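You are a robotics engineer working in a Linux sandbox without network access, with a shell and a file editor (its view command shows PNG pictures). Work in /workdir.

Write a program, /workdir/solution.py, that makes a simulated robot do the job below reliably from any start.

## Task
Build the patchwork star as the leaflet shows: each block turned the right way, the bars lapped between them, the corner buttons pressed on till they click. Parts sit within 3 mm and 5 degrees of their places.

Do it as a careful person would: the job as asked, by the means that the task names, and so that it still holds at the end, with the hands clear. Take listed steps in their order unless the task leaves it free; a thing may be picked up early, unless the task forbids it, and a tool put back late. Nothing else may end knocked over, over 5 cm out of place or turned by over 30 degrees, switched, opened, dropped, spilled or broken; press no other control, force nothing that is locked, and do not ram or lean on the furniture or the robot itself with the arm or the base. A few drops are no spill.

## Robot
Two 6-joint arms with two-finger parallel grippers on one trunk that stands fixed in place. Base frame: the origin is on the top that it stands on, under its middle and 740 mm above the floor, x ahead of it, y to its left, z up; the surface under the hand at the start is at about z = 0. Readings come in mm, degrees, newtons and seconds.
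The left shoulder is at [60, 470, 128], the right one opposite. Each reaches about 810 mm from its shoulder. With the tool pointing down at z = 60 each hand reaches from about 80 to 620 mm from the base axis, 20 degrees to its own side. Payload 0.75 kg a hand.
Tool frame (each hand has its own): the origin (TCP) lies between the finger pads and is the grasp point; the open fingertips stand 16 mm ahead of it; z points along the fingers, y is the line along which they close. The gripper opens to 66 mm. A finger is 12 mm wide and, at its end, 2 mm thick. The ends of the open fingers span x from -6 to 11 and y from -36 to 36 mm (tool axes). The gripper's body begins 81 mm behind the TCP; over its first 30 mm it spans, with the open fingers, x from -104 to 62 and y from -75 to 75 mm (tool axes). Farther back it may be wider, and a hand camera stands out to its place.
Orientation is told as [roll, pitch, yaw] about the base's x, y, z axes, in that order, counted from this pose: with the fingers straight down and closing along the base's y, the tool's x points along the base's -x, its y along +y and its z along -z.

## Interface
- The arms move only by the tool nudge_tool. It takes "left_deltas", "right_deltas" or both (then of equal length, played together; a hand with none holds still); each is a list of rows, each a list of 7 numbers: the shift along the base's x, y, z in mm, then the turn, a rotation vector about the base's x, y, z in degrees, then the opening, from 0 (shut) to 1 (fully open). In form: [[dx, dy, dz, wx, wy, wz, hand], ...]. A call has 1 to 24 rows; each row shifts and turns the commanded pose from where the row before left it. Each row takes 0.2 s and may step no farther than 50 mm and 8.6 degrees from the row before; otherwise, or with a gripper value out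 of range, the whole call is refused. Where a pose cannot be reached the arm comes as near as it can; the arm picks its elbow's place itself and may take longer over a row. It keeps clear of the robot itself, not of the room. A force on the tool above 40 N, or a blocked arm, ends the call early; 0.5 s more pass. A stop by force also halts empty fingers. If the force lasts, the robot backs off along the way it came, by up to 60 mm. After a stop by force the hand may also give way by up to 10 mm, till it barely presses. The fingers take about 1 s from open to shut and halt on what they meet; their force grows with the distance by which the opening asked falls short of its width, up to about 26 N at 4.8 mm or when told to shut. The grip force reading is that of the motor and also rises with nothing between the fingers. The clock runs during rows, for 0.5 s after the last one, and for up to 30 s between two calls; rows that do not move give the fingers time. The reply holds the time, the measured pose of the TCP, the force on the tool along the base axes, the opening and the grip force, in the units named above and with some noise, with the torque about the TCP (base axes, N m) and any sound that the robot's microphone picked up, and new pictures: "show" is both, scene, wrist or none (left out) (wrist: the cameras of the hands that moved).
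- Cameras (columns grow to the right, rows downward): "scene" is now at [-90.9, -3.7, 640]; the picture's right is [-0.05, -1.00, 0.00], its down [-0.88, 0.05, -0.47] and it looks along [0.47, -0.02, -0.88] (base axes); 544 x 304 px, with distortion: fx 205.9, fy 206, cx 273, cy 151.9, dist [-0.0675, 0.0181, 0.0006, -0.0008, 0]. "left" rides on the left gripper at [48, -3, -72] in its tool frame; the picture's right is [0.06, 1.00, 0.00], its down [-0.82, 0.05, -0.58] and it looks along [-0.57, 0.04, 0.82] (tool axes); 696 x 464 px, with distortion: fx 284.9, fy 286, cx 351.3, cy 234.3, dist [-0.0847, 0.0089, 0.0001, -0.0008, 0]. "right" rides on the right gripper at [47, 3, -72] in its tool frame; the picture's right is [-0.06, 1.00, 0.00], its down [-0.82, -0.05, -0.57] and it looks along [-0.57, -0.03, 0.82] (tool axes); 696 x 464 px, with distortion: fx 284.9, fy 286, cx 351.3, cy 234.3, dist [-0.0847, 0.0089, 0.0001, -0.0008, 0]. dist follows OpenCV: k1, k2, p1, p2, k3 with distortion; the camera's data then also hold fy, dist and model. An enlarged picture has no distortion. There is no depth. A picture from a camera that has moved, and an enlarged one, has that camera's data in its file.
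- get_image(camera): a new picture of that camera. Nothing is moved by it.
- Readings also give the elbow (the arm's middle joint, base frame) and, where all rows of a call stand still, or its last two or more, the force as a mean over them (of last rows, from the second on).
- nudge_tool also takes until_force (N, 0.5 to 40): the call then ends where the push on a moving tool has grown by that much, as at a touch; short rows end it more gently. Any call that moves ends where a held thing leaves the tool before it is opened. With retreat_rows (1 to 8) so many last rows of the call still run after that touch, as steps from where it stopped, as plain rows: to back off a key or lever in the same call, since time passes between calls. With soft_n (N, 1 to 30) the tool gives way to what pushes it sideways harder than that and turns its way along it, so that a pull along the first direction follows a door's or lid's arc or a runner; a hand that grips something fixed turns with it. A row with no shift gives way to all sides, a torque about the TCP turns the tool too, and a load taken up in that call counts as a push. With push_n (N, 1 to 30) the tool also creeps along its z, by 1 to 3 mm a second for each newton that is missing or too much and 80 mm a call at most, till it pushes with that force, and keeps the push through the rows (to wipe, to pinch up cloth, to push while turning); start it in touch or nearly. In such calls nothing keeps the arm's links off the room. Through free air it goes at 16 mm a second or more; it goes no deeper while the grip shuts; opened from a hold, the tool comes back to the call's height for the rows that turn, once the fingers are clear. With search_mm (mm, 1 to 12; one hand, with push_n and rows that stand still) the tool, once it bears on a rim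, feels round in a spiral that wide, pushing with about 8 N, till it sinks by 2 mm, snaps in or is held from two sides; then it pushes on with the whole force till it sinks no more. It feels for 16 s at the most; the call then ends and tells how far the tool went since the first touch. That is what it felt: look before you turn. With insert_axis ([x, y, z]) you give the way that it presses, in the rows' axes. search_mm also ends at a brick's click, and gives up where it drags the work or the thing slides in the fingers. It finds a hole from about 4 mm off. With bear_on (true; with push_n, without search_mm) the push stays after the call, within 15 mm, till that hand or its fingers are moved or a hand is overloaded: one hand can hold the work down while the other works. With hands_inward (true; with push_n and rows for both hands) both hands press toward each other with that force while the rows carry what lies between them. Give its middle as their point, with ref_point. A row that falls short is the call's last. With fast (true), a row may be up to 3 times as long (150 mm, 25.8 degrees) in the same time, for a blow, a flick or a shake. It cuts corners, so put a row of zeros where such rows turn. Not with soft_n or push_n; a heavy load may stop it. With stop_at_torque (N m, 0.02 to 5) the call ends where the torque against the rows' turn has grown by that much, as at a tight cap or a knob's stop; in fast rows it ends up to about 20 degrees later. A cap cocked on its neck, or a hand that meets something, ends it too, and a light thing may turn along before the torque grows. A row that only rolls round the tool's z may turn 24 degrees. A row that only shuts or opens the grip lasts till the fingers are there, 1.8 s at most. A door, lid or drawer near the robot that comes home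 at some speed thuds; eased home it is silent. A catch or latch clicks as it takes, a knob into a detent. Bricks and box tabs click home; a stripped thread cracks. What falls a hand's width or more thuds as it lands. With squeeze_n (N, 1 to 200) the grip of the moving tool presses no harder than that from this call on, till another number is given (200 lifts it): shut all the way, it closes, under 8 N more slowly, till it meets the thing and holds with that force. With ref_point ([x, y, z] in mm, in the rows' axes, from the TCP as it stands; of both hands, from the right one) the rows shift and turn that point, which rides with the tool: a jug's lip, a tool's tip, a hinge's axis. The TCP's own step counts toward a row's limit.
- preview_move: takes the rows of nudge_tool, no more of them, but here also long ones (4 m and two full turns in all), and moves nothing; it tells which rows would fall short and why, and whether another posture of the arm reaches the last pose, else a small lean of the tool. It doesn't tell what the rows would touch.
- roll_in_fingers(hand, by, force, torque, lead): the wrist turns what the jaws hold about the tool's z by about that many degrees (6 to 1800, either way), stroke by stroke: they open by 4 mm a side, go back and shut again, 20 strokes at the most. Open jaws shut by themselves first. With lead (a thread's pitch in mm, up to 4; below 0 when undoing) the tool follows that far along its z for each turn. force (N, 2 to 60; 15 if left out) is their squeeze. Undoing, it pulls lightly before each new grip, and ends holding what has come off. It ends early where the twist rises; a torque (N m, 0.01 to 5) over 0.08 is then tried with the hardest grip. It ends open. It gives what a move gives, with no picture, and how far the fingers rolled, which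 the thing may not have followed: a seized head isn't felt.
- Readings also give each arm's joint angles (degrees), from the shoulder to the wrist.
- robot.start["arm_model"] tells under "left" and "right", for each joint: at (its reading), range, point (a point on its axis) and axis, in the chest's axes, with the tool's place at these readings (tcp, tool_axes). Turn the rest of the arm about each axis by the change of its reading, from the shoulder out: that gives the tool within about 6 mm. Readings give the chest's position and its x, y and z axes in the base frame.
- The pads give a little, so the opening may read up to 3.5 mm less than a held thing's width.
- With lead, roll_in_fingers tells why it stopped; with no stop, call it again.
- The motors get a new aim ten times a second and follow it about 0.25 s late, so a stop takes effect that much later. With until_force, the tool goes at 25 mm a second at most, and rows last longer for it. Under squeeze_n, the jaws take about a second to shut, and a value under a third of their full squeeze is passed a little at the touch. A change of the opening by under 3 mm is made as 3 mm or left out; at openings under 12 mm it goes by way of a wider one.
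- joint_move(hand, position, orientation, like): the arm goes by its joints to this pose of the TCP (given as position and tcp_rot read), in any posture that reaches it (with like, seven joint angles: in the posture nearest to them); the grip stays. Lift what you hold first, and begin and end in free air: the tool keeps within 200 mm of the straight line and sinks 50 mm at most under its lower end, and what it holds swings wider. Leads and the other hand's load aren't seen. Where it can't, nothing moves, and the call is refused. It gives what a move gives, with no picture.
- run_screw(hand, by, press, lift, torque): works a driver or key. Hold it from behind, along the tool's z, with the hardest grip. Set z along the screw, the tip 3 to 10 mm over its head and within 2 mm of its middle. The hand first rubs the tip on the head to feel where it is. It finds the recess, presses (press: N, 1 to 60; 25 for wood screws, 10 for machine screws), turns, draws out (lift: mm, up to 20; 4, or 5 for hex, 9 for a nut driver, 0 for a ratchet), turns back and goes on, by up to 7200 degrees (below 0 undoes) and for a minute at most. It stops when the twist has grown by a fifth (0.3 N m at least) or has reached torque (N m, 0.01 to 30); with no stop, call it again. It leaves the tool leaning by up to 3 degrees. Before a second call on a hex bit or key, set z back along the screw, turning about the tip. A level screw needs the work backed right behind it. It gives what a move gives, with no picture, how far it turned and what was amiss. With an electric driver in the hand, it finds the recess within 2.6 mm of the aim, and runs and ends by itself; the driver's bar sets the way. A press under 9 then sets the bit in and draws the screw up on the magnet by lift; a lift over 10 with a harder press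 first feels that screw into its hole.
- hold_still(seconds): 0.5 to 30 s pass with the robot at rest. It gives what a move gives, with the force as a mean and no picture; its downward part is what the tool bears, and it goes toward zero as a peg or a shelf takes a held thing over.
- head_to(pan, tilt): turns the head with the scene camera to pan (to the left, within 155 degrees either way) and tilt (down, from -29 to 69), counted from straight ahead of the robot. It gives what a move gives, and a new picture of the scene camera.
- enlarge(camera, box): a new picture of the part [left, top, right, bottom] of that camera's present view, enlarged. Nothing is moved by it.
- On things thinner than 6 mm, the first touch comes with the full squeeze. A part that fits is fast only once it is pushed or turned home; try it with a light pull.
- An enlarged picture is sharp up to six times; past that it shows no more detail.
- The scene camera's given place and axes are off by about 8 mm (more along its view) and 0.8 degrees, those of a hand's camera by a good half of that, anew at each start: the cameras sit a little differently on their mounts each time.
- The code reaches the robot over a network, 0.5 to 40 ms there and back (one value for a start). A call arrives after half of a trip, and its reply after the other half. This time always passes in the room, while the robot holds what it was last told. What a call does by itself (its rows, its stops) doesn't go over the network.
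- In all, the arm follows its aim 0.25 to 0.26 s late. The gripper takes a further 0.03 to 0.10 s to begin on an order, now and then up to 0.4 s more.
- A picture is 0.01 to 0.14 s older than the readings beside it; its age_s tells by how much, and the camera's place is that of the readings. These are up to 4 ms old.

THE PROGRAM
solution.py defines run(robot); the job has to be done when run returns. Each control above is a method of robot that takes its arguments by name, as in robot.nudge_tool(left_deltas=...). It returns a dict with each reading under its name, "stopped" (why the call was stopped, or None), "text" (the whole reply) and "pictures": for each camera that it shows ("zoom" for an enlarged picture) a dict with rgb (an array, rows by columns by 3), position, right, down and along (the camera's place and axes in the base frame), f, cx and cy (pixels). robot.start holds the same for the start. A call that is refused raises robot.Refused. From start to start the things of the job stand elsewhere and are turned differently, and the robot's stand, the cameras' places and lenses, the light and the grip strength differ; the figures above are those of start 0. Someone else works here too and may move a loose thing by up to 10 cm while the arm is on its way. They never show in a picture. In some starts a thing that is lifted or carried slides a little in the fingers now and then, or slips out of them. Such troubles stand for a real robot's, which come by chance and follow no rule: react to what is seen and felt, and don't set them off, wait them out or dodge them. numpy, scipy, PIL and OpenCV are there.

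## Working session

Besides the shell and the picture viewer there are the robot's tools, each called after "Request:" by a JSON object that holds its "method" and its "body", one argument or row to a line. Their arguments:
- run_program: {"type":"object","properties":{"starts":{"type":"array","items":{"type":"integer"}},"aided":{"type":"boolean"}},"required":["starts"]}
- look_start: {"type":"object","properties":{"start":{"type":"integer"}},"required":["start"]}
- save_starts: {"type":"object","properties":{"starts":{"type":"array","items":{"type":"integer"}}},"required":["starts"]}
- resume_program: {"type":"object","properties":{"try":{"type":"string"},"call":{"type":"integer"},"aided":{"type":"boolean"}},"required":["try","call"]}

Start 0 reads:
clock: 0.0
left_position: [338.6, 95.8, 213.3]
left_tcp_rot: [0.7, 0.5, -0.3]
left_force: [0.1, -0.7, -0.8]
left_moment: [-0.02, -0.01, 0.0]
left_finger_gap: 66.1
left_grasp_force: 0.1
left_joint angles: [53.3, 22.9, 0.0, 61.0, 0.0, 97.0, 53.0]
left_elbow: [162.0, 332.3, 381.1]
right_position: [377.9, -228.6, 213.6]
right_tcp_rot: [-0.5, 0.7, 0.3]
right_force: [-0.5, 0.8, 0.6]
right_moment: [-0.03, 0.04, -0.04]
right_finger_gap: 66.1
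right_grasp_force: 0.1
right_joint angles: [37.2, 8.4, 0.0, 82.2, 0.0, 90.4, 36.8]
right_elbow: [141.8, -408.1, 416.1]
chest position: [0.2, -0.1, 127.9]
chest axes: [[1.0, 0.0004, 0.0], [-0.0004, 1.0, 0.0], [0.0, 0.0, 1.0]]
head pan, tilt: [-3.0, 62.0]
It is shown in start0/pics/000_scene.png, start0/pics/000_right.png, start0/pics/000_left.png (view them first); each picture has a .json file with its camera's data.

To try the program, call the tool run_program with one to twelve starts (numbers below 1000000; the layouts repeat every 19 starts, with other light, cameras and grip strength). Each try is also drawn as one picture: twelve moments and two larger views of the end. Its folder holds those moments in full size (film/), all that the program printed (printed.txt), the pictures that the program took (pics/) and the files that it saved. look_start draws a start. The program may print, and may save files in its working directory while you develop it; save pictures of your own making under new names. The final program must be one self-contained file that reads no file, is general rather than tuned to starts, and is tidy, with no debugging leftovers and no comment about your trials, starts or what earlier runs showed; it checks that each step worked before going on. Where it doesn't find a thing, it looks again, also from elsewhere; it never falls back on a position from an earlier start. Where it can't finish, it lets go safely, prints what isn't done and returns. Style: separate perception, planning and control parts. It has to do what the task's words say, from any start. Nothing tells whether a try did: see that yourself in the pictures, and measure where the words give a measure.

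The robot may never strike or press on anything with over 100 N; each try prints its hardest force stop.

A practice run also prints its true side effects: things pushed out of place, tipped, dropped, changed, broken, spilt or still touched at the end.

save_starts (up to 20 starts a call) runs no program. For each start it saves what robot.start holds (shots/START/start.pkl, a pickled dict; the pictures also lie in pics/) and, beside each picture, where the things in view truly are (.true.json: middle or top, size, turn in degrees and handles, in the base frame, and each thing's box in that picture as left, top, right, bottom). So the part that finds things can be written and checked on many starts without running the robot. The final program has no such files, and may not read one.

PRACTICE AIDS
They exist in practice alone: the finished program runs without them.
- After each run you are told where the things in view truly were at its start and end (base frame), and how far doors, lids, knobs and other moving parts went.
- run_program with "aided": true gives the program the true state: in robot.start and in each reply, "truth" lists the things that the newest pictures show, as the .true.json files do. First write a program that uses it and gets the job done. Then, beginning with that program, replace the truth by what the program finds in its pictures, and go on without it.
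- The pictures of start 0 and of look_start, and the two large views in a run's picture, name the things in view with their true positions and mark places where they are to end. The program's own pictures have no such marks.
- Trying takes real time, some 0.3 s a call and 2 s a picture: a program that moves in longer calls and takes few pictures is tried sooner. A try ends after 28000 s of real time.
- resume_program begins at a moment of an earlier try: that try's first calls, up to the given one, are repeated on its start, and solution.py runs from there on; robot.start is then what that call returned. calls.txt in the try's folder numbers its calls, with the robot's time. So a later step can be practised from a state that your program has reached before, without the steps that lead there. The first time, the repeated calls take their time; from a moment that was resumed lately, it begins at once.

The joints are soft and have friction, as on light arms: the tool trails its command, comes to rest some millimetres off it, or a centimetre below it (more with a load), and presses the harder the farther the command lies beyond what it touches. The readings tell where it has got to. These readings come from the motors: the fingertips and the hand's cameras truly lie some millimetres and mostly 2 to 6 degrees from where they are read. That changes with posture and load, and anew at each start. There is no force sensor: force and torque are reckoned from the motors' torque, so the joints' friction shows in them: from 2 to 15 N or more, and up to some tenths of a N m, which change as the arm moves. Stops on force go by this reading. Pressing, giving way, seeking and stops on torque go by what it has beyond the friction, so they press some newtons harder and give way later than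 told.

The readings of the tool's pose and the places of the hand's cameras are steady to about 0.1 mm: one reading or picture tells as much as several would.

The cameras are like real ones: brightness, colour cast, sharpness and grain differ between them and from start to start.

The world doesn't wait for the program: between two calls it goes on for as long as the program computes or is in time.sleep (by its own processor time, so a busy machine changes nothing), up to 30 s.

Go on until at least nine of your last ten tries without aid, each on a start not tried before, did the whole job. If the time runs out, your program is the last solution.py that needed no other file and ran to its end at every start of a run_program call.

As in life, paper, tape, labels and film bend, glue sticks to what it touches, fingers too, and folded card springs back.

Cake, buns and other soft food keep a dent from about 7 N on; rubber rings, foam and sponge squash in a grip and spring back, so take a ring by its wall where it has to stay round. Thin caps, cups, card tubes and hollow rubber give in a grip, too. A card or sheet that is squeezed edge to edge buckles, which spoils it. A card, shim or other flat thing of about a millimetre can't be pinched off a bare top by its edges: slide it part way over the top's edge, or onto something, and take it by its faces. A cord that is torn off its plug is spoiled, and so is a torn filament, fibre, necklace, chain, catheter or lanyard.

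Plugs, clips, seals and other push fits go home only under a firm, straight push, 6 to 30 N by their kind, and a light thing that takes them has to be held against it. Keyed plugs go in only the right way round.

```bash
cd /workdir; ls -laR . | head -50; nproc; free -g; python3 -V; cat start0/pics/*.json
```

```text
.:
total 16
drwxr-xr-x  4 agent agent 4096 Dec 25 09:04 .
drwxr-xr-x 22 root  root  4096 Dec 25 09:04 ..
drwxr-xr-x  2 agent agent 4096 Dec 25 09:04 pics
drwxr-xr-x  3 agent agent 4096 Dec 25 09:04 start0

./pics:
total 8
drwxr-xr-x 2 agent agent 4096 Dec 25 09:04 .
drwxr-xr-x 4 agent agent 4096 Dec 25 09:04 ..

./start0:
total 12
drwxr-xr-x 3 agent agent 4096 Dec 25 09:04 .
drwxr-xr-x 4 agent agent 4096 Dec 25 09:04 ..
drwxr-xr-x 2 agent agent 4096 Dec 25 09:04 pics

./start0/pics:
total 1040
drwxr-xr-x 2 agent agent   4096 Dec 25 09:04 .
drwxr-xr-x 3 agent agent   4096 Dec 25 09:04 ..
-rw-r--r-- 1 agent agent    272 Jan  1  1970 000_left.json
-rw-r--r-- 1 agent agent 443282 Jan  1  1970 000_left.png
-rw-r--r-- 1 agent agent    277 Jan  1  1970 000_right.json
-rw-r--r-- 1 agent agent 351354 Jan  1  1970 000_right.png
-rw-r--r-- 1 agent agent    273 Jan  1  1970 000_scene.json
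-rw-r--r-- 1 agent agent 242418 Jan  1  1970 000_scene.png
2
               total        used        free      shared  buff/cache   available
Mem:               3           0           3           0           0           3
Swap:              0           0           0
Python 3.13.15
{"position": [291.6, 92.5, 285.0], "right": [-0.0547, 0.9984, 0.0138], "down": [0.8213, 0.0371, 0.5693], "along": [0.5679, 0.0425, -0.822], "f": 284.9, "cx": 351.3, "cy": 234.3, "fy": 286.0, "dist": [-0.0847, 0.0089, 0.0001, -0.0008, 0], "model": "radial", "age_s": 0.105}{"position": [331.3, -225.3, 285.3], "right": [0.0544, 0.9985, -0.0098], "down": [0.8237, -0.0394, 0.5655], "along": [0.5644, -0.0387, -0.8247], "f": 284.9, "cx": 351.3, "cy": 234.3, "fy": 286.0, "dist": [-0.0847, 0.0089, 0.0001, -0.0008, 0], "model": "radial", "age_s": 0.111}{"position": [-90.9, -3.7, 640.0], "right": [-0.0519, -0.9987, 0.0], "down": [-0.882, 0.0458, -0.4691], "along": [0.4684, -0.0243, -0.8832], "f": 205.9, "cx": 273.0, "cy": 151.9, "fy": 206.0, "dist": [-0.0675, 0.0181, 0.0006, -0.0008, 0], "model": "radial", "age_s": 0.105}
```

View /workdir/start0/pics/000_scene.png

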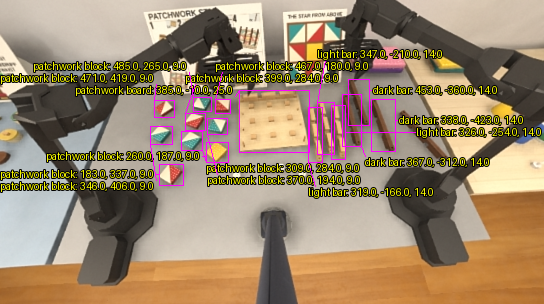

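View /workdir/start0/pics/000_left.png

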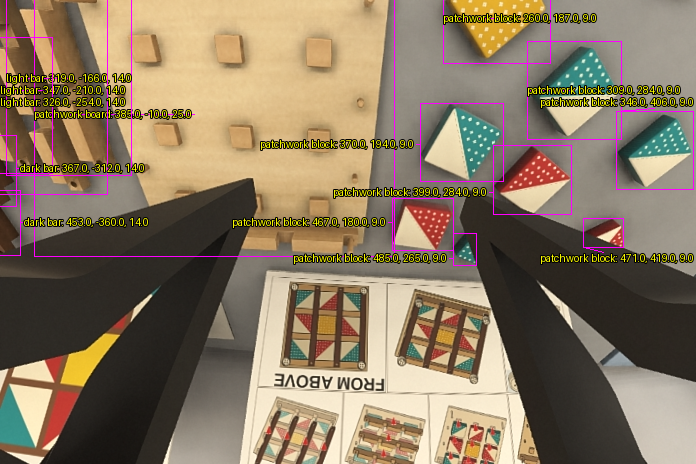

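View /workdir/start0/pics/000_right.png

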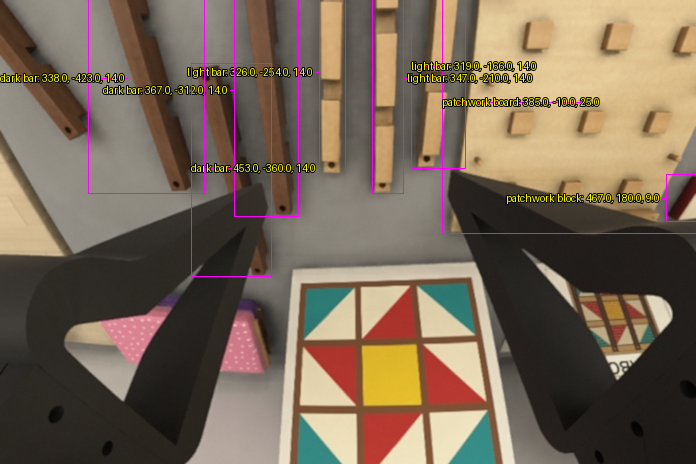

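Request:
{"method": "save_starts", "body": {
  "starts": [0,1,2,3,4,5,6,7,8,9,10,11,12,13,14,15,16,17,18]
}}

```text
shots/0: start.pkl, pics/000_scene.true.json, pics/000_right.true.json, pics/000_left.true.json
shots/1: start.pkl, pics/000_scene.true.json, pics/000_right.true.json, pics/000_left.true.json
shots/2: start.pkl, pics/000_scene.true.json, pics/000_right.true.json, pics/000_left.true.json
shots/3: start.pkl, pics/000_scene.true.json, pics/000_right.true.json, pics/000_left.true.json
shots/4: start.pkl, pics/000_scene.true.json, pics/000_right.true.json, pics/000_left.true.json
shots/5: start.pkl, pics/000_scene.true.json, pics/000_right.true.json, pics/000_left.true.json
shots/6: start.pkl, pics/000_scene.true.json, pics/000_right.true.json, pics/000_left.true.json
shots/7: start.pkl, pics/000_scene.true.json, pics/000_right.true.json, pics/000_left.true.json
shots/8: start.pkl, pics/000_scene.true.json, pics/000_right.true.json, pics/000_left.true.json
shots/9: start.pkl, pics/000_scene.true.json, pics/000_right.true.json, pics/000_left.true.json
shots/10: start.pkl, pics/000_scene.true.json, pics/000_right.true.json, pics/000_left.true.json
shots/11: start.pkl, pics/000_scene.true.json, pics/000_right.true.json, pics/000_left.true.json
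shots/12: start.pkl, pics/000_scene.true.json, pics/000_right.true.json, pics/000_left.true.json
shots/13: start.pkl, pics/000_scene.true.json, pics/000_right.true.json, pics/000_left.true.json
shots/14: start.pkl, pics/000_scene.true.json, pics/000_right.true.json, pics/000_left.true.json
shots/15: start.pkl, pics/000_scene.true.json, pics/000_right.true.json, pics/000_left.true.json
shots/16: start.pkl, pics/000_scene.true.json, pics/000_right.true.json, pics/000_left.true.json
shots/17: start.pkl, pics/000_scene.true.json, pics/000_right.true.json, pics/000_left.true.json
shots/18: start.pkl, pics/000_scene.true.json, pics/000_right.true.json, pics/000_left.true.json
```

Request:
{"method": "look_start", "body": {
  "start": 1
}}

```text
clock: 0.0
left_position: [329.5, 123.0, 213.0]
left_tcp_rot: [0.7, 0.6, -0.3]
left_force: [0.0, 0.2, -0.4]
left_moment: [0.01, 0.01, -0.02]
left_finger_gap: 65.9
left_grasp_force: 0.1
left_joint angles: [52.1, 16.6, 0.0, 70.7, 0.1, 93.7, 51.8]
left_elbow: [148.0, 357.0, 398.1]
right_position: [321.9, -145.0, 259.4]
right_tcp_rot: [-0.7, 0.6, 0.3]
right_force: [-1.3, -0.1, -0.8]
right_moment: [-0.03, 0.0, -0.01]
right_finger_gap: 65.9
right_grasp_force: 0.0
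right_joint angles: [51.1, 12.9, 0.0, 67.1, 0.0, 100.9, 50.8]
right_elbow: [139.1, -373.0, 407.1]
chest position: [-0.1, -0.0, 128.1]
chest axes: [[1.0, 0.0004, 0.0], [-0.0004, 1.0, 0.0], [0.0, 0.0, 1.0]]
head pan, tilt: [-5.8, 61.4]
pictures: runs/002_start1/pics/000_scene.png, runs/002_start1/pics/000_right.png, runs/002_start1/pics/000_left.png
```

```bash
cd /workdir; cat shots/0/pics/000_scene.true.json; echo; ls shots/0/pics; python3 -c "
import pickle
s=pickle.load(open('shots/0/start.pkl','rb'))
for k,v in s.items():
    if k!='pictures': print(k,':',v)
for k,v in s['pictures'].items():
    print(k,{a:(b if a!='rgb' else b.shape) for a,b in v.items()})
"
```

```text
{"time_s": 0.0, "things": [{"name": "patchwork board", "centre": [385.0, -10.0, 25.0], "size": [244.0, 244.0, 49.0], "yaw": -87.0, "tilt": 0, "foot_top_z": [0.0, 49.0], "box": [239, 90, 309, 152]}, {"name": "patchwork block", "centre": [260.0, 187.0, 9.0], "size": [54.0, 54.0, 18.0], "yaw": -130.0, "tilt": 0, "foot_top_z": [0.0, 18.0], "box": [206, 142, 228, 162]}, {"name": "patchwork block", "centre": [399.0, 284.0, 9.0], "size": [54.0, 54.0, 18.0], "yaw": -114.0, "tilt": 0, "foot_top_z": [0.0, 18.0], "box": [185, 113, 205, 130]}, {"name": "patchwork block", "centre": [471.0, 419.0, 9.0], "size": [54.0, 54.0, 18.0], "yaw": 131.0, "tilt": 0, "foot_top_z": [0.0, 18.0], "box": [154, 100, 174, 117]}, {"name": "patchwork block", "centre": [183.0, 337.0, 9.0], "size": [54.0, 54.0, 18.0], "yaw": -31.0, "tilt": 0, "foot_top_z": [0.0, 18.0], "box": [159, 164, 183, 185]}, {"name": "patchwork block", "centre": [467.0, 180.0, 9.0], "size": [54.0, 54.0, 18.0], "yaw": 177.0, "tilt": 0, "foot_top_z": [0.0, 18.0], "box": [215, 99, 230, 113]}, {"name": "patchwork block", "centre": [309.0, 284.0, 9.0], "size": [54.0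, 54.0, 18.0], "yaw": -122.0, "tilt": 0, "foot_top_z": [0.0, 18.0], "box": [181, 131, 202, 150]}, {"name": "patchwork block", "centre": [370.0, 194.0, 9.0], "size": [54.0, 54.0, 18.0], "yaw": 164.0, "tilt": 0, "foot_top_z": [0.0, 18.0], "box": [207, 118, 227, 134]}, {"name": "patchwork block", "centre": [346.0, 406.0, 9.0], "size": [54.0, 54.0, 18.0], "yaw": -121.0, "tilt": 0, "foot_top_z": [0.0, 18.0], "box": [150, 126, 172, 144]}, {"name": "patchwork block", "centre": [485.0, 265.0, 9.0], "size": [54.0, 54.0, 18.0], "yaw": -19.0, "tilt": 0, "foot_top_z": [0.0, 18.0], "box": [193, 97, 211, 111]}, {"name": "light bar", "centre": [319.0, -166.0, 14.0], "size": [229.0, 16.0, 28.0], "yaw": 0.0, "tilt": 0, "foot_top_z": [0.0, 28.0], "box": [308, 107, 322, 162]}, {"name": "light bar", "centre": [347.0, -210.0, 14.0], "size": [229.0, 16.0, 28.0], "yaw": 1.0, "tilt": 0, "foot_top_z": [0.0, 28.0], "box": [317, 102, 334, 154]}, {"name": "light bar", "centre": [326.0, -254.0, 14.0], "size": [229.0, 16.0, 28.0], "yaw": -3.0, "tilt": 0, "foot_top_z": [0.0, 28.0], "box": [331, 105, 345, 159]}, {"name": "dark bar", "centre": [367.0, -312.0, 14.0], "size": [229.0, 16.0, 28.0], "yaw": -1.0, "tilt": 0, "foot_top_z": [0.0, 28.0], "box": [342, 94, 361, 146]}, {"name": "dark bar", "centre": [453.0, -360.0, 14.0], "size": [229.0, 16.0, 28.0], "yaw": 1.0, "tilt": 0, "foot_top_z": [0.0, 28.0], "box": [348, 79, 369, 125]}, {"name": "dark bar", "centre": [338.0, -423.0, 14.0], "size": [229.0, 16.0, 28.0], "yaw": 0.0, "tilt": 0, "foot_top_z": [0.0, 28.0], "box": [371, 99, 395, 151]}]}
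000_left.json
000_left.png
000_left.true.json
000_right.json
000_right.png
000_right.true.json
000_scene.json
000_scene.png
000_scene.true.json
stopped : None
text : clock: 0.0
left_position: [338.6, 95.8, 213.3]
left_tcp_rot: [0.7, 0.5, -0.3]
left_force: [0.1, -0.7, -0.8]
left_moment: [-0.02, -0.01, 0.0]
left_finger_gap: 66.1
left_grasp_force: 0.1
left_joint angles: [53.3, 22.9, 0.0, 61.0, 0.0, 97.0, 53.0]
left_elbow: [162.0, 332.3, 381.1]
right_position: [377.9, -228.6, 213.6]
right_tcp_rot: [-0.5, 0.7, 0.3]
right_force: [-0.5, 0.8, 0.6]
right_moment: [-0.03, 0.04, -0.04]
right_finger_gap: 66.1
right_grasp_force: 0.1
right_joint angles: [37.2, 8.4, 0.0, 82.2, 0.0, 90.4, 36.8]
right_elbow: [141.8, -408.1, 416.1]
chest position: [0.2, -0.1, 127.9]
chest axes: [[1.0, 0.0004, 0.0], [-0.0004, 1.0, 0.0], [0.0, 0.0, 1.0]]
head pan, tilt: [-3.0, 62.0]
clock : 0.0
left_position : [338.6, 95.8, 213.3]
left_tcp_rot : [0.7, 0.5, -0.3]
left_force : [0.1, -0.7, -0.8]
left_moment : [-0.02, -0.01, 0.0]
left_finger_gap : 66.1
left_grasp_force : 0.1
left_joint angles : [53.3, 22.9, 0.0, 61.0, 0.0, 97.0, 53.0]
left_elbow : [162.0, 332.3, 381.1]
right_position : [377.9, -228.6, 213.6]
right_tcp_rot : [-0.5, 0.7, 0.3]
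right_force : [-0.5, 0.8, 0.6]
right_moment : [-0.03, 0.04, -0.04]
right_finger_gap : 66.1
right_grasp_force : 0.1
right_joint angles : [37.2, 8.4, 0.0, 82.2, 0.0, 90.4, 36.8]
right_elbow : [141.8, -408.1, 416.1]
chest position : [0.2, -0.1, 127.9]
chest axes : [[1.0, 0.0004, 0.0], [-0.0004, 1.0, 0.0], [0.0, 0.0, 1.0]]
head pan, tilt : [-3.0, 62.0]
arm_model : {'left': {'at': [53.34, 22.9, 0.0, 61.03, -0.02, 96.98, 52.99], 'range': [[-175.0, 175.0], [-104.0, 70.0], [0.0, 0.0], [2.0, 178.0], [-175.0, 175.0], [-105.0, 126.0], [-175.0, 175.0]], 'point': [[60.0, 470.0, -48.0], [60.0, 470.0, 0.0], [60.0, 470.0, 0.0], [162.4, 332.3, 253.2], [281.2, 172.8, 274.4], [340.6, 93.0, 284.9], [339.6, 94.4, 180.2]], 'axis': [[0.0, 0.0, -1.0], [0.8022, 0.597, 0.0], [0.0, 0.0, 0.0], [0.8022, 0.597, 0.0], [-0.5937, 0.7977, -0.1057], [0.8022, 0.5971, 0.0003], [0.0093, -0.013, 0.9999]], 'slides': [False, False, False, False, False, False, False], 'tcp': [338.8, 95.6, 85.2], 'tool_axes': [[-1.0, 0.0053, 0.0086], [0.0054, 0.9999, 0.0129], [-0.0085, 0.013, -0.9999]]}, 'right': {'at': [37.18, 8.35, 0.0, 82.21, 0.04, 90.38, 36.84], 'range': [[-175.0, 175.0], [-104.0, 70.0], [0.0, 0.0], [2.0, 178.0], [-175.0, 175.0], [-105.0, 126.0], [-175.0, 175.0]], 'point': [[60.0, -470.0, -48.0], [60.0, -470.0, 0.0], [60.0, -470.0, 0.0], [141.7, -408.1, 288.2], [301.0, -287.2, 286.2], [380.7, -226.7, 285.2], [379.2, -227.7, 180.5]], 'axis': [[0.0, 0.0, 1.0], [-0.6044, 0.7967, 0.0], [0.0, 0.0, 0.0], [-0.6044, 0.7967, 0.0], [0.7967, 0.6043, -0.0099], [-0.6044, 0.7967, 0.0006], [-0.0136, -0.0095, -0.9999]], 'slides': [False, False, False, False, False, False, False], 'tcp': [378.0, -228.6, 85.5], 'tool_axes': [[-0.9999, -0.0052, 0.0128], [-0.0053, 0.9999, -0.0094], [-0.0128, -0.0095, -0.9999]]}}
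scene {'position': array([-90.9,  -3.7, 640. ]), 'right': array([-0.0519, -0.9987,  0.    ]), 'down': array([-0.882 ,  0.0458, -0.4691]), 'along': array([ 0.4684, -0.0243, -0.8832]), 'f': 205.9, 'cx': 273.0, 'cy': 151.9, 'fy': 206.0, 'dist': array([-0.0675,  0.0181,  0.0006, -0.0008,  0.    ]), 'model': 'radial', 'age_s': 0.105, 'rgb': (304, 544, 3)}
right {'position': array([ 331.3, -225.3,  285.3]), 'right': array([ 0.0544,  0.9985, -0.0098]), 'down': array([ 0.8237, -0.0394,  0.5655]), 'along': array([ 0.5644, -0.0387, -0.8247]), 'f': 284.9, 'cx': 351.3, 'cy': 234.3, 'fy': 286.0, 'dist': array([-0.0847,  0.0089,  0.0001, -0.0008,  0.    ]), 'model': 'radial', 'age_s': 0.111, 'rgb': (464, 696, 3)}
left {'position': array([291.6,  92.5, 285. ]), 'right': array([-0.0547,  0.9984,  0.0138]), 'down': array([0.8213, 0.0371, 0.5693]), 'along': array([ 0.5679,  0.0425, -0.822 ]), 'f': 284.9, 'cx': 351.3, 'cy': 234.3, 'fy': 286.0, 'dist': array([-0.0847,  0.0089,  0.0001, -0.0008,  0.    ]), 'model': 'radial', 'age_s': 0.105, 'rgb': (464, 696, 3)}
```

View /workdir/runs/002_start1/pics/000_scene.png

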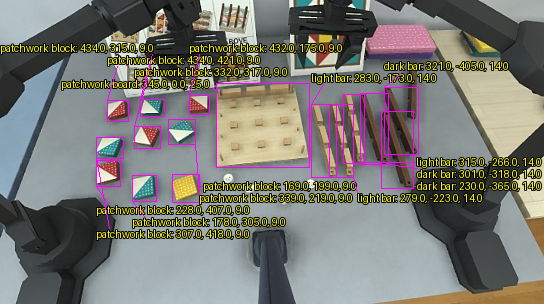

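```bash
cd /workdir; mkdir -p tmp; cat > tmp/m.py <<'E'
import pickle, numpy as np, cv2, json
ims=[]
for i in range(19):
    s=pickle.load(open(f'shots/{i}/start.pkl','rb'))
    im=s['pictures']['scene']['rgb'][:,:,::-1].copy()
    cv2.putText(im,str(i),(5,290),0,1,(255,255,255),2)
    ims.append(im)
ims.append(np.zeros_like(ims[0]))
for k in range(2):
    sub=ims[k*10:k*10+10]+[np.zeros_like(ims[0])]*2
    cv2.imwrite(f'tmp/scenes{k}.png',np.vstack([np.hstack(sub[r*3:r*3+3]) for r in range(4)]))
import collections
for i in range(19):
    allt={}
    for c in ['scene','left','right']:
        for t in json.load(open(f'shots/{i}/pics/000_{c}.true.json'))['things']:
            allt[(t['name'],tuple(t['centre']))]=t
    print(i,dict(collections.Counter(k[0] for k in allt)))
    for k,t in allt.items():
        if t['name'] not in('patchwork block','light bar','dark bar'): print('    ',t['name'],t['centre'],t['size'],t['yaw'])
E
python3 tmp/m.py
```

```text
0 {'patchwork board': 1, 'patchwork block': 9, 'light bar': 3, 'dark bar': 3}
     patchwork board [385.0, -10.0, 25.0] [244.0, 244.0, 49.0] -87.0
1 {'patchwork board': 1, 'patchwork block': 9, 'light bar': 3, 'dark bar': 3}
     patchwork board [345.0, 0.0, 25.0] [244.0, 244.0, 49.0] -89.0
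2 {'patchwork board': 1, 'patchwork block': 9, 'light bar': 3, 'dark bar': 3}
     patchwork board [385.0, -10.0, 25.0] [244.0, 244.0, 49.0] -89.0
3 {'patchwork board': 1, 'patchwork block': 9, 'light bar': 3, 'dark bar': 3}
     patchwork board [392.0, -104.0, 25.0] [244.0, 244.0, 49.0] 175.0
4 {'patchwork board': 1, 'patchwork block': 9, 'light bar': 3, 'dark bar': 3}
     patchwork board [325.0, 29.0, 25.0] [244.0, 244.0, 49.0] -90.0
5 {'patchwork board': 1, 'patchwork block': 9, 'light bar': 3, 'dark bar': 3}
     patchwork board [397.0, 124.0, 25.0] [244.0, 244.0, 49.0] -93.0
6 {'patchwork board': 1, 'patchwork block': 9, 'light bar': 3, 'dark bar': 3}
     patchwork board [395.0, 106.0, 25.0] [244.0, 244.0, 49.0] -82.0
7 {'patchwork board': 1, 'patchwork block': 9, 'light bar': 3, 'dark bar': 3}
     patchwork board [401.0, 32.0, 25.0] [244.0, 244.0, 49.0] -89.0
8 {'patchwork board': 1, 'patchwork block': 9, 'light bar': 3, 'dark bar': 3}
     patchwork board [371.0, 122.0, 25.0] [244.0, 244.0, 49.0] -96.0
9 {'patchwork board': 1, 'patchwork block': 9, 'light bar': 3, 'dark bar': 3}
     patchwork board [393.0, 93.0, 25.0] [244.0, 244.0, 49.0] -93.0
10 {'patchwork board': 1, 'patchwork block': 9, 'light bar': 3, 'dark bar': 3}
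     patchwork board [364.0, 28.0, 25.0] [244.0, 244.0, 49.0] 90.0
11 {'patchwork board': 1, 'patchwork block': 9, 'light bar': 3, 'dark bar': 3}
     patchwork board [396.0, 9.0, 25.0] [244.0, 244.0, 49.0] -96.0
12 {'patchwork board': 1, 'patchwork block': 9, 'light bar': 3, 'dark bar': 3}
     patchwork board [353.0, -39.0, 25.0] [244.0, 244.0, 49.0] -96.0
13 {'patchwork board': 1, 'patchwork block': 9, 'light bar': 3, 'dark bar': 3}
     patchwork board [406.0, 19.0, 25.0] [244.0, 244.0, 49.0] -83.0
14 {'patchwork board': 1, 'patchwork block': 9, 'light bar': 3, 'dark bar': 3}
     patchwork board [389.0, 17.0, 25.0] [244.0, 244.0, 49.0] -171.0
15 {'patchwork board': 1, 'patchwork block': 9, 'light bar': 3, 'dark bar': 3}
     patchwork board [344.0, 51.0, 25.0] [244.0, 244.0, 49.0] -80.0
16 {'patchwork board': 1, 'patchwork block': 9, 'light bar': 3, 'dark bar': 3}
     patchwork board [378.0, -103.0, 25.0] [244.0, 244.0, 49.0] -95.0
17 {'patchwork board': 1, 'patchwork block': 9, 'light bar': 3, 'dark bar': 3}
     patchwork board [401.0, 45.0, 25.0] [244.0, 244.0, 49.0] -91.0
18 {'patchwork board': 1, 'patchwork block': 9, 'light bar': 3, 'dark bar': 3}
     patchwork board [392.0, -77.0, 25.0] [244.0, 244.0, 49.0] -96.0
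```

View /workdir/tmp/scenes0.png

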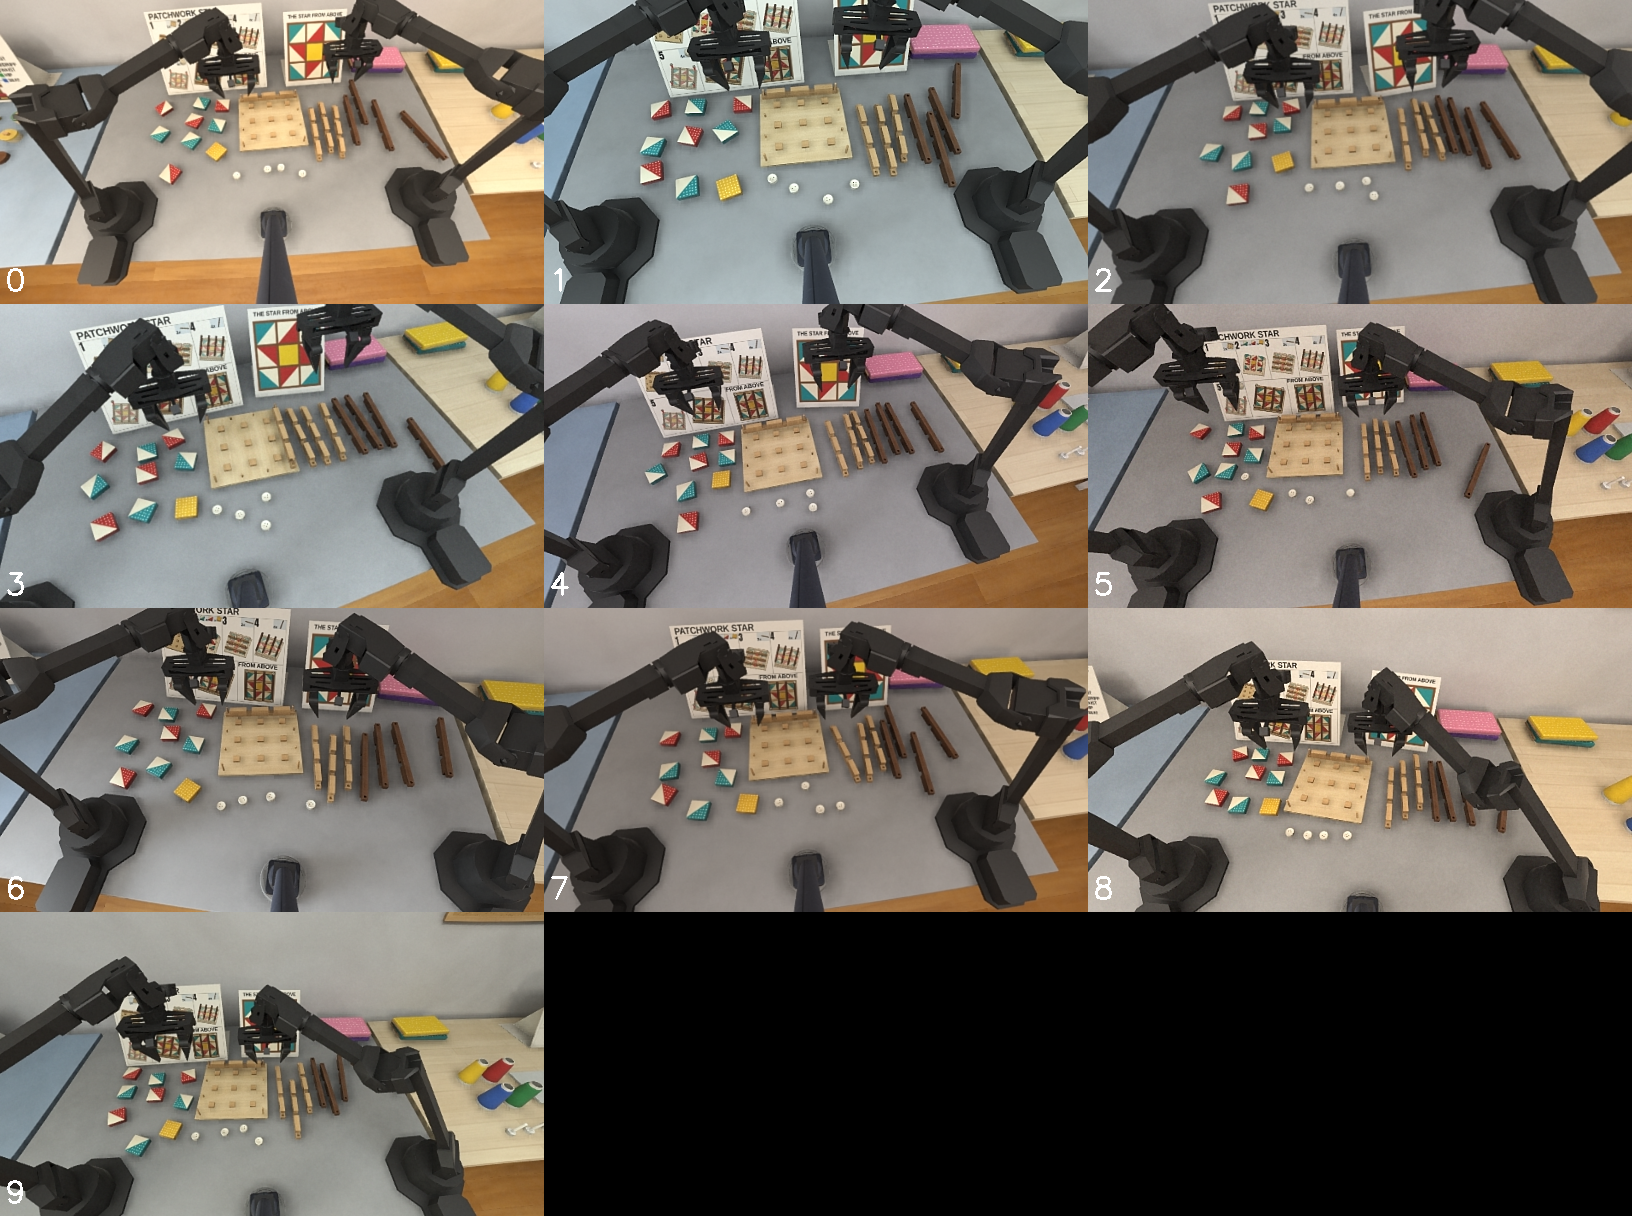

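View /workdir/tmp/scenes1.png

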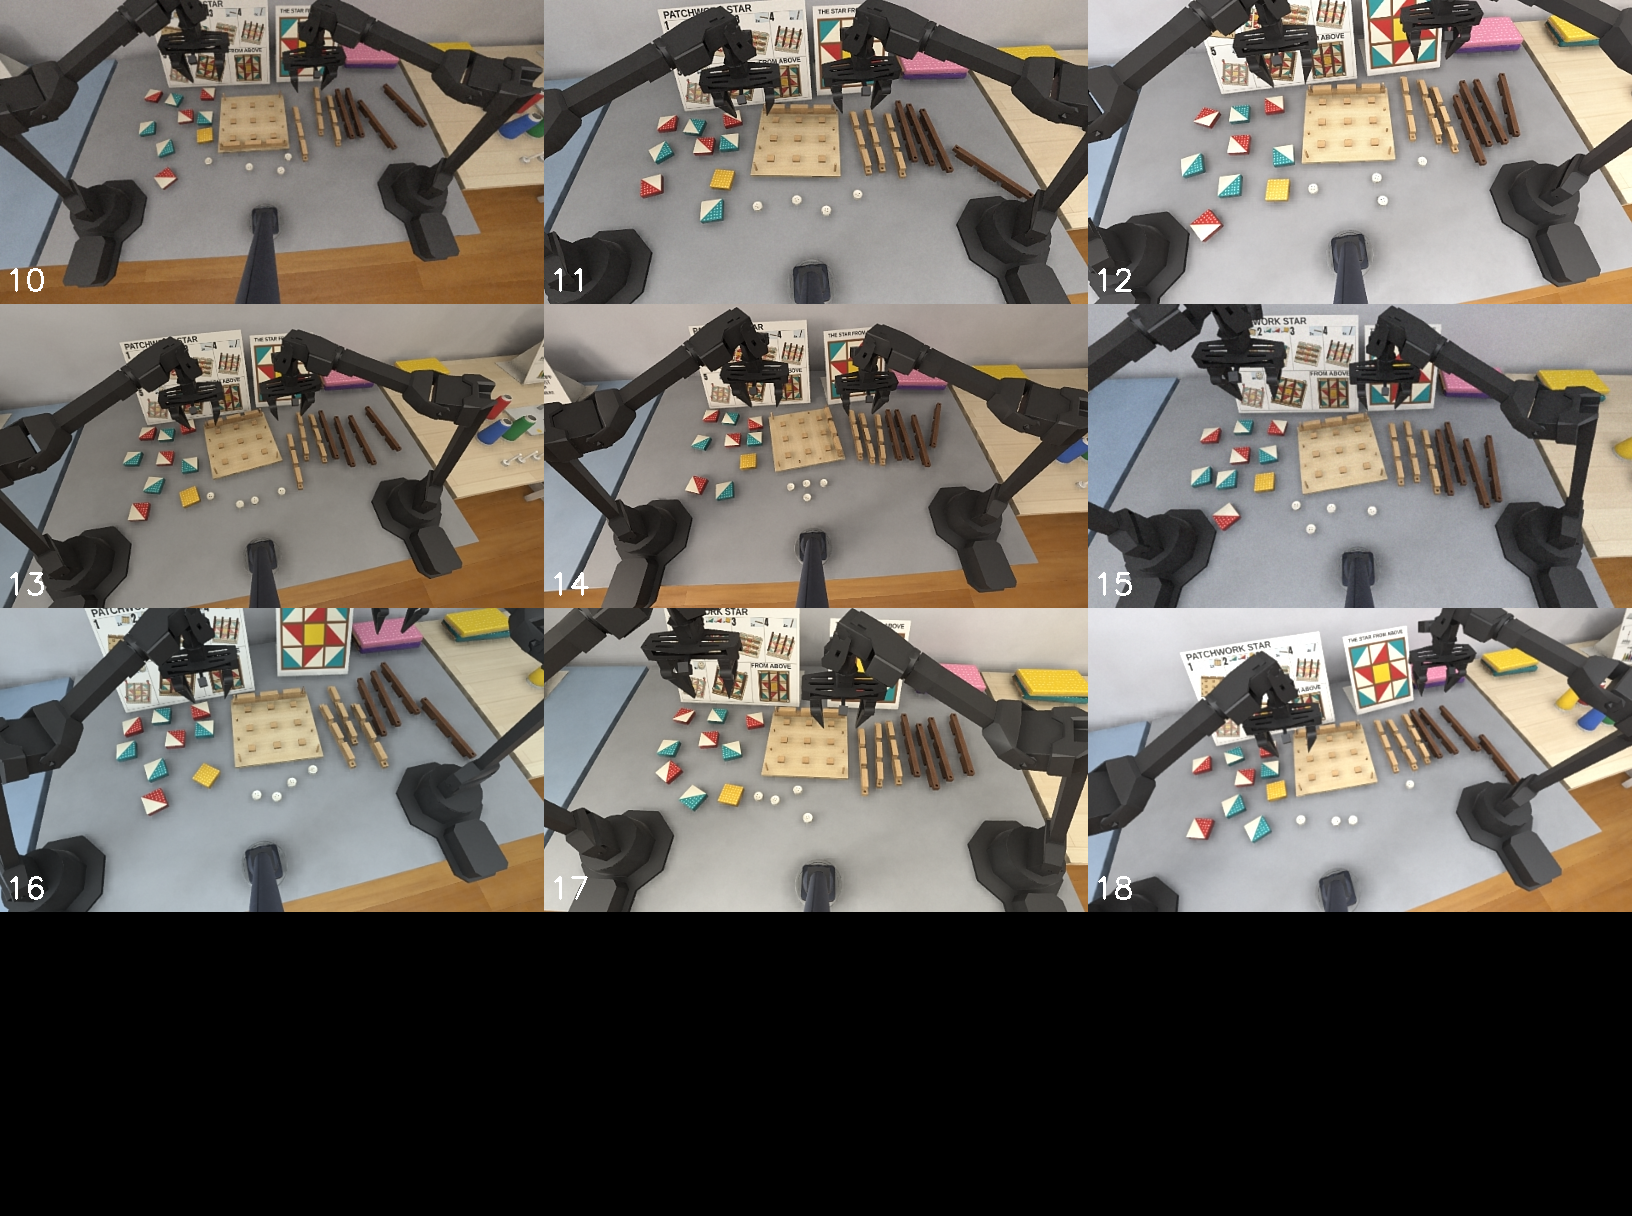

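```bash
cd /workdir; cat > solution.py <<'E'
import numpy as np, cv2, pickle
from scipy.spatial.transform import Rotation as Rot
def run(robot):
    s=robot.start
    print([ (t['name'],t['centre']) for t in s.get('truth',[])] if isinstance(s.get('truth'),list) else s.get('truth'))
    print([m for m in dir(robot) if not m.startswith('_')])
    r=robot.nudge_tool(left_deltas=[[0,0,10,0,0,0,1]]*5,right_deltas=[[0,0,10,0,0,0,1]]*5,show='wrist')
    print(r['text']); print(r.keys())
    for cam in ('left','right'):
        for box in ([150,230,500,464],[300,230,650,464],[200,0,548,232]):
            r=robot.enlarge(camera=cam,box=box)
            p=r['pictures']['zoom']
            print({k:(v if k!='rgb' else v.shape) for k,v in p.items()})
    print(r['text'])
    r=robot.nudge_tool(left_deltas=[[-5,25,0,0,0,0,1]]*12,right_deltas=[[-5,-15,0,0,0,0,1]]*12,show='both')
    print(r['text'])
    for box in ([150,0,270,90],[160,10,215,50],[210,10,265,50],[160,45,215,85],[210,45,265,85],[270,0,360,90],[230,80,320,160],[300,80,400,170]):
        r=robot.enlarge(camera='scene',box=box)
        p=r['pictures']['zoom']
        print({k:(v if k!='rgb' else v.shape) for k,v in p.items()})
E
```

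```text
(no output)
```

Request:
{"method": "run_program", "body": {
  "starts": [0],
  "aided": true
}}

```text
start 0: the program ran to its end; ended at 5 s after 16 calls; force stops 0; side effects: none; picture: runs/003_start0/film.png
truly, at the start (base frame, mm): patchwork board middle [385.0, -10.0, 25.0], turned -87.0 degrees; patchwork block middle [260.0, 187.0, 9.0], turned -130.0 degrees; patchwork block middle [399.0, 284.0, 9.0], turned -114.0 degrees; patchwork block middle [471.0, 419.0, 9.0], turned 131.0 degrees; patchwork block middle [183.0, 337.0, 9.0], turned -31.0 degrees; patchwork block middle [467.0, 180.0, 9.0], turned 177.0 degrees; patchwork block middle [309.0, 284.0, 9.0], turned -122.0 degrees; patchwork block middle [370.0, 194.0, 9.0], turned 164.0 degrees; patchwork block middle [346.0, 406.0, 9.0], turned -121.0 degrees; patchwork block middle [485.0, 265.0, 9.0], turned -19.0 degrees; light bar middle [319.0, -166.0, 14.0], turned 0.0 degrees; light bar middle [347.0, -210.0, 14.0], turned 1.0 degrees; light bar middle [326.0, -254.0, 14.0], turned -3.0 degrees; dark bar middle [367.0, -312.0, 14.0], turned -1.0 degrees; dark bar middle [453.0, -360.0, 14.0], turned 1.0 degrees; dark bar middle [338.0, -423.0, 14.0], turned 0.0 degrees
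truly, at the end (base frame, mm): patchwork board middle [385.0, -10.0, 25.0], turned -87.0 degrees; patchwork block middle [260.0, 187.0, 9.0], turned -130.0 degrees; patchwork block middle [399.0, 284.0, 9.0], turned -114.0 degrees; patchwork block middle [471.0, 419.0, 9.0], turned 131.0 degrees; patchwork block middle [183.0, 337.0, 9.0], turned -31.0 degrees; patchwork block middle [467.0, 180.0, 9.0], turned 177.0 degrees; patchwork block middle [309.0, 284.0, 9.0], turned -122.0 degrees; patchwork block middle [370.0, 194.0, 9.0], turned 164.0 degrees; patchwork block middle [346.0, 406.0, 9.0], turned -121.0 degrees; patchwork block middle [485.0, 265.0, 9.0], turned -19.0 degrees; light bar middle [319.0, -166.0, 14.0], turned 0.0 degrees; light bar middle [347.0, -210.0, 14.0], turned 1.0 degrees; light bar middle [326.0, -254.0, 14.0], turned -3.0 degrees; dark bar middle [367.0, -312.0, 14.0], turned -1.0 degrees; dark bar middle [453.0, -360.0, 14.0], turned 1.0 degrees; dark bar middle [338.0, -423.0, 14.0], turned 0.0 degrees
.6, 0.2]
right_force: [1.6, 0.0, 1.0]
right_moment: [0.02, -0.03, -0.01]
right_finger_gap: 66.1
right_grasp_force: 0.0
right_joint angles: [13.4, -16.4, 0.0, 100.2, 0.0, 96.9, 13.1]
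right_elbow: [32.9, -475.8, 433.0]
left joints allow a turn about the tool's z of: [190.0, -150.0]
right joints allow a turn about the tool's z of: [160.0, -180.0]
chest position: [0.2, -0.1, 127.9]
chest axes: [[1.0, 0.0, 0.0], [0.0, 1.0, 0.0], [0.0, 0.0, 1.0]]
head pan, tilt: [-3.0, 62.0]
{'position': array([-90.9,  -3.6, 640. ]), 'right': array([-0.0523, -0.9986,  0.    ]), 'down': array([-0.882 ,  0.0462, -0.4691]), 'along': array([ 0.4684, -0.0245, -0.8832]), 'f': 648.7, 'cx': 480.1, 'cy': 503.3, 'age_s': 0.13, 'rgb': (307, 544, 3)}
{'position': array([-90.9,  -3.6, 640. ]), 'right': array([-0.0523, -0.9986,  0.    ]), 'down': array([-0.882 ,  0.0462, -0.4691]), 'along': array([ 0.4684, -0.0245, -0.8832]), 'f': 1424.2, 'cx': 885.1, 'cy': 1027.3, 'age_s': 0.126, 'rgb': (307, 544, 3)}
{'position': array([-90.9,  -3.6, 640. ]), 'right': array([-0.0523, -0.9986,  0.    ]), 'down': array([-0.882 ,  0.0462, -0.4691]), 'along': array([ 0.4684, -0.0245, -0.8832]), 'f': 1455.1, 'cx': 530.9, 'cy': 1039.3, 'age_s': 0.133, 'rgb': (307, 544, 3)}
{'position': array([-90.9,  -3.6, 640. ]), 'right': array([-0.0523, -0.9986,  0.    ]), 'down': array([-0.882 ,  0.0462, -0.4691]), 'along': array([ 0.4684, -0.0245, -0.8832]), 'f': 1469.7, 'cx': 898.5, 'cy': 790.3, 'age_s': 0.12, 'rgb': (307, 544, 3)}
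{'position': array([-90.9,  -3.6, 640. ]), 'right': array([-0.0523, -0.9986,  0.    ]), 'down': array([-0.882 ,  0.0462, -0.4691]), 'along': array([ 0.4684, -0.0245, -0.8832]), 'f': 1502.6, 'cx': 536.5, 'cy': 798.6, 'age_s': 0.116, 'rgb': (307, 544, 3)}
{'position': array([-90.9,  -3.6, 640. ]), 'right': array([-0.0523, -0.9986,  0.    ]), 'down': array([-0.882 ,  0.0462, -0.4691]), 'along': array([ 0.4684, -0.0245, -0.8832]), 'f': 655.0, 'cx': 131.7, 'cy': 505.3, 'age_s': 0.113, 'rgb': (307, 544, 3)}
{'position': array([-90.9,  -3.6, 640. ]), 'right': array([-0.0523, -0.9986,  0.    ]), 'down': array([-0.882 ,  0.0462, -0.4691]), 'along': array([ 0.4684, -0.0245, -0.8832]), 'f': 781.6, 'cx': 264.1, 'cy': 276.1, 'age_s': 0.11, 'rgb': (307, 544, 3)}
{'position': array([-90.9,  -3.6, 640. ]), 'right': array([-0.0523, -0.9986,  0.    ]), 'down': array([-0.882 ,  0.0462, -0.4691]), 'along': array([ 0.4684, -0.0245, -0.8832]), 'f': 680.5, 'cx': 10.1, 'cy': 245.7, 'age_s': 0.106, 'rgb': (307, 544, 3)}
```

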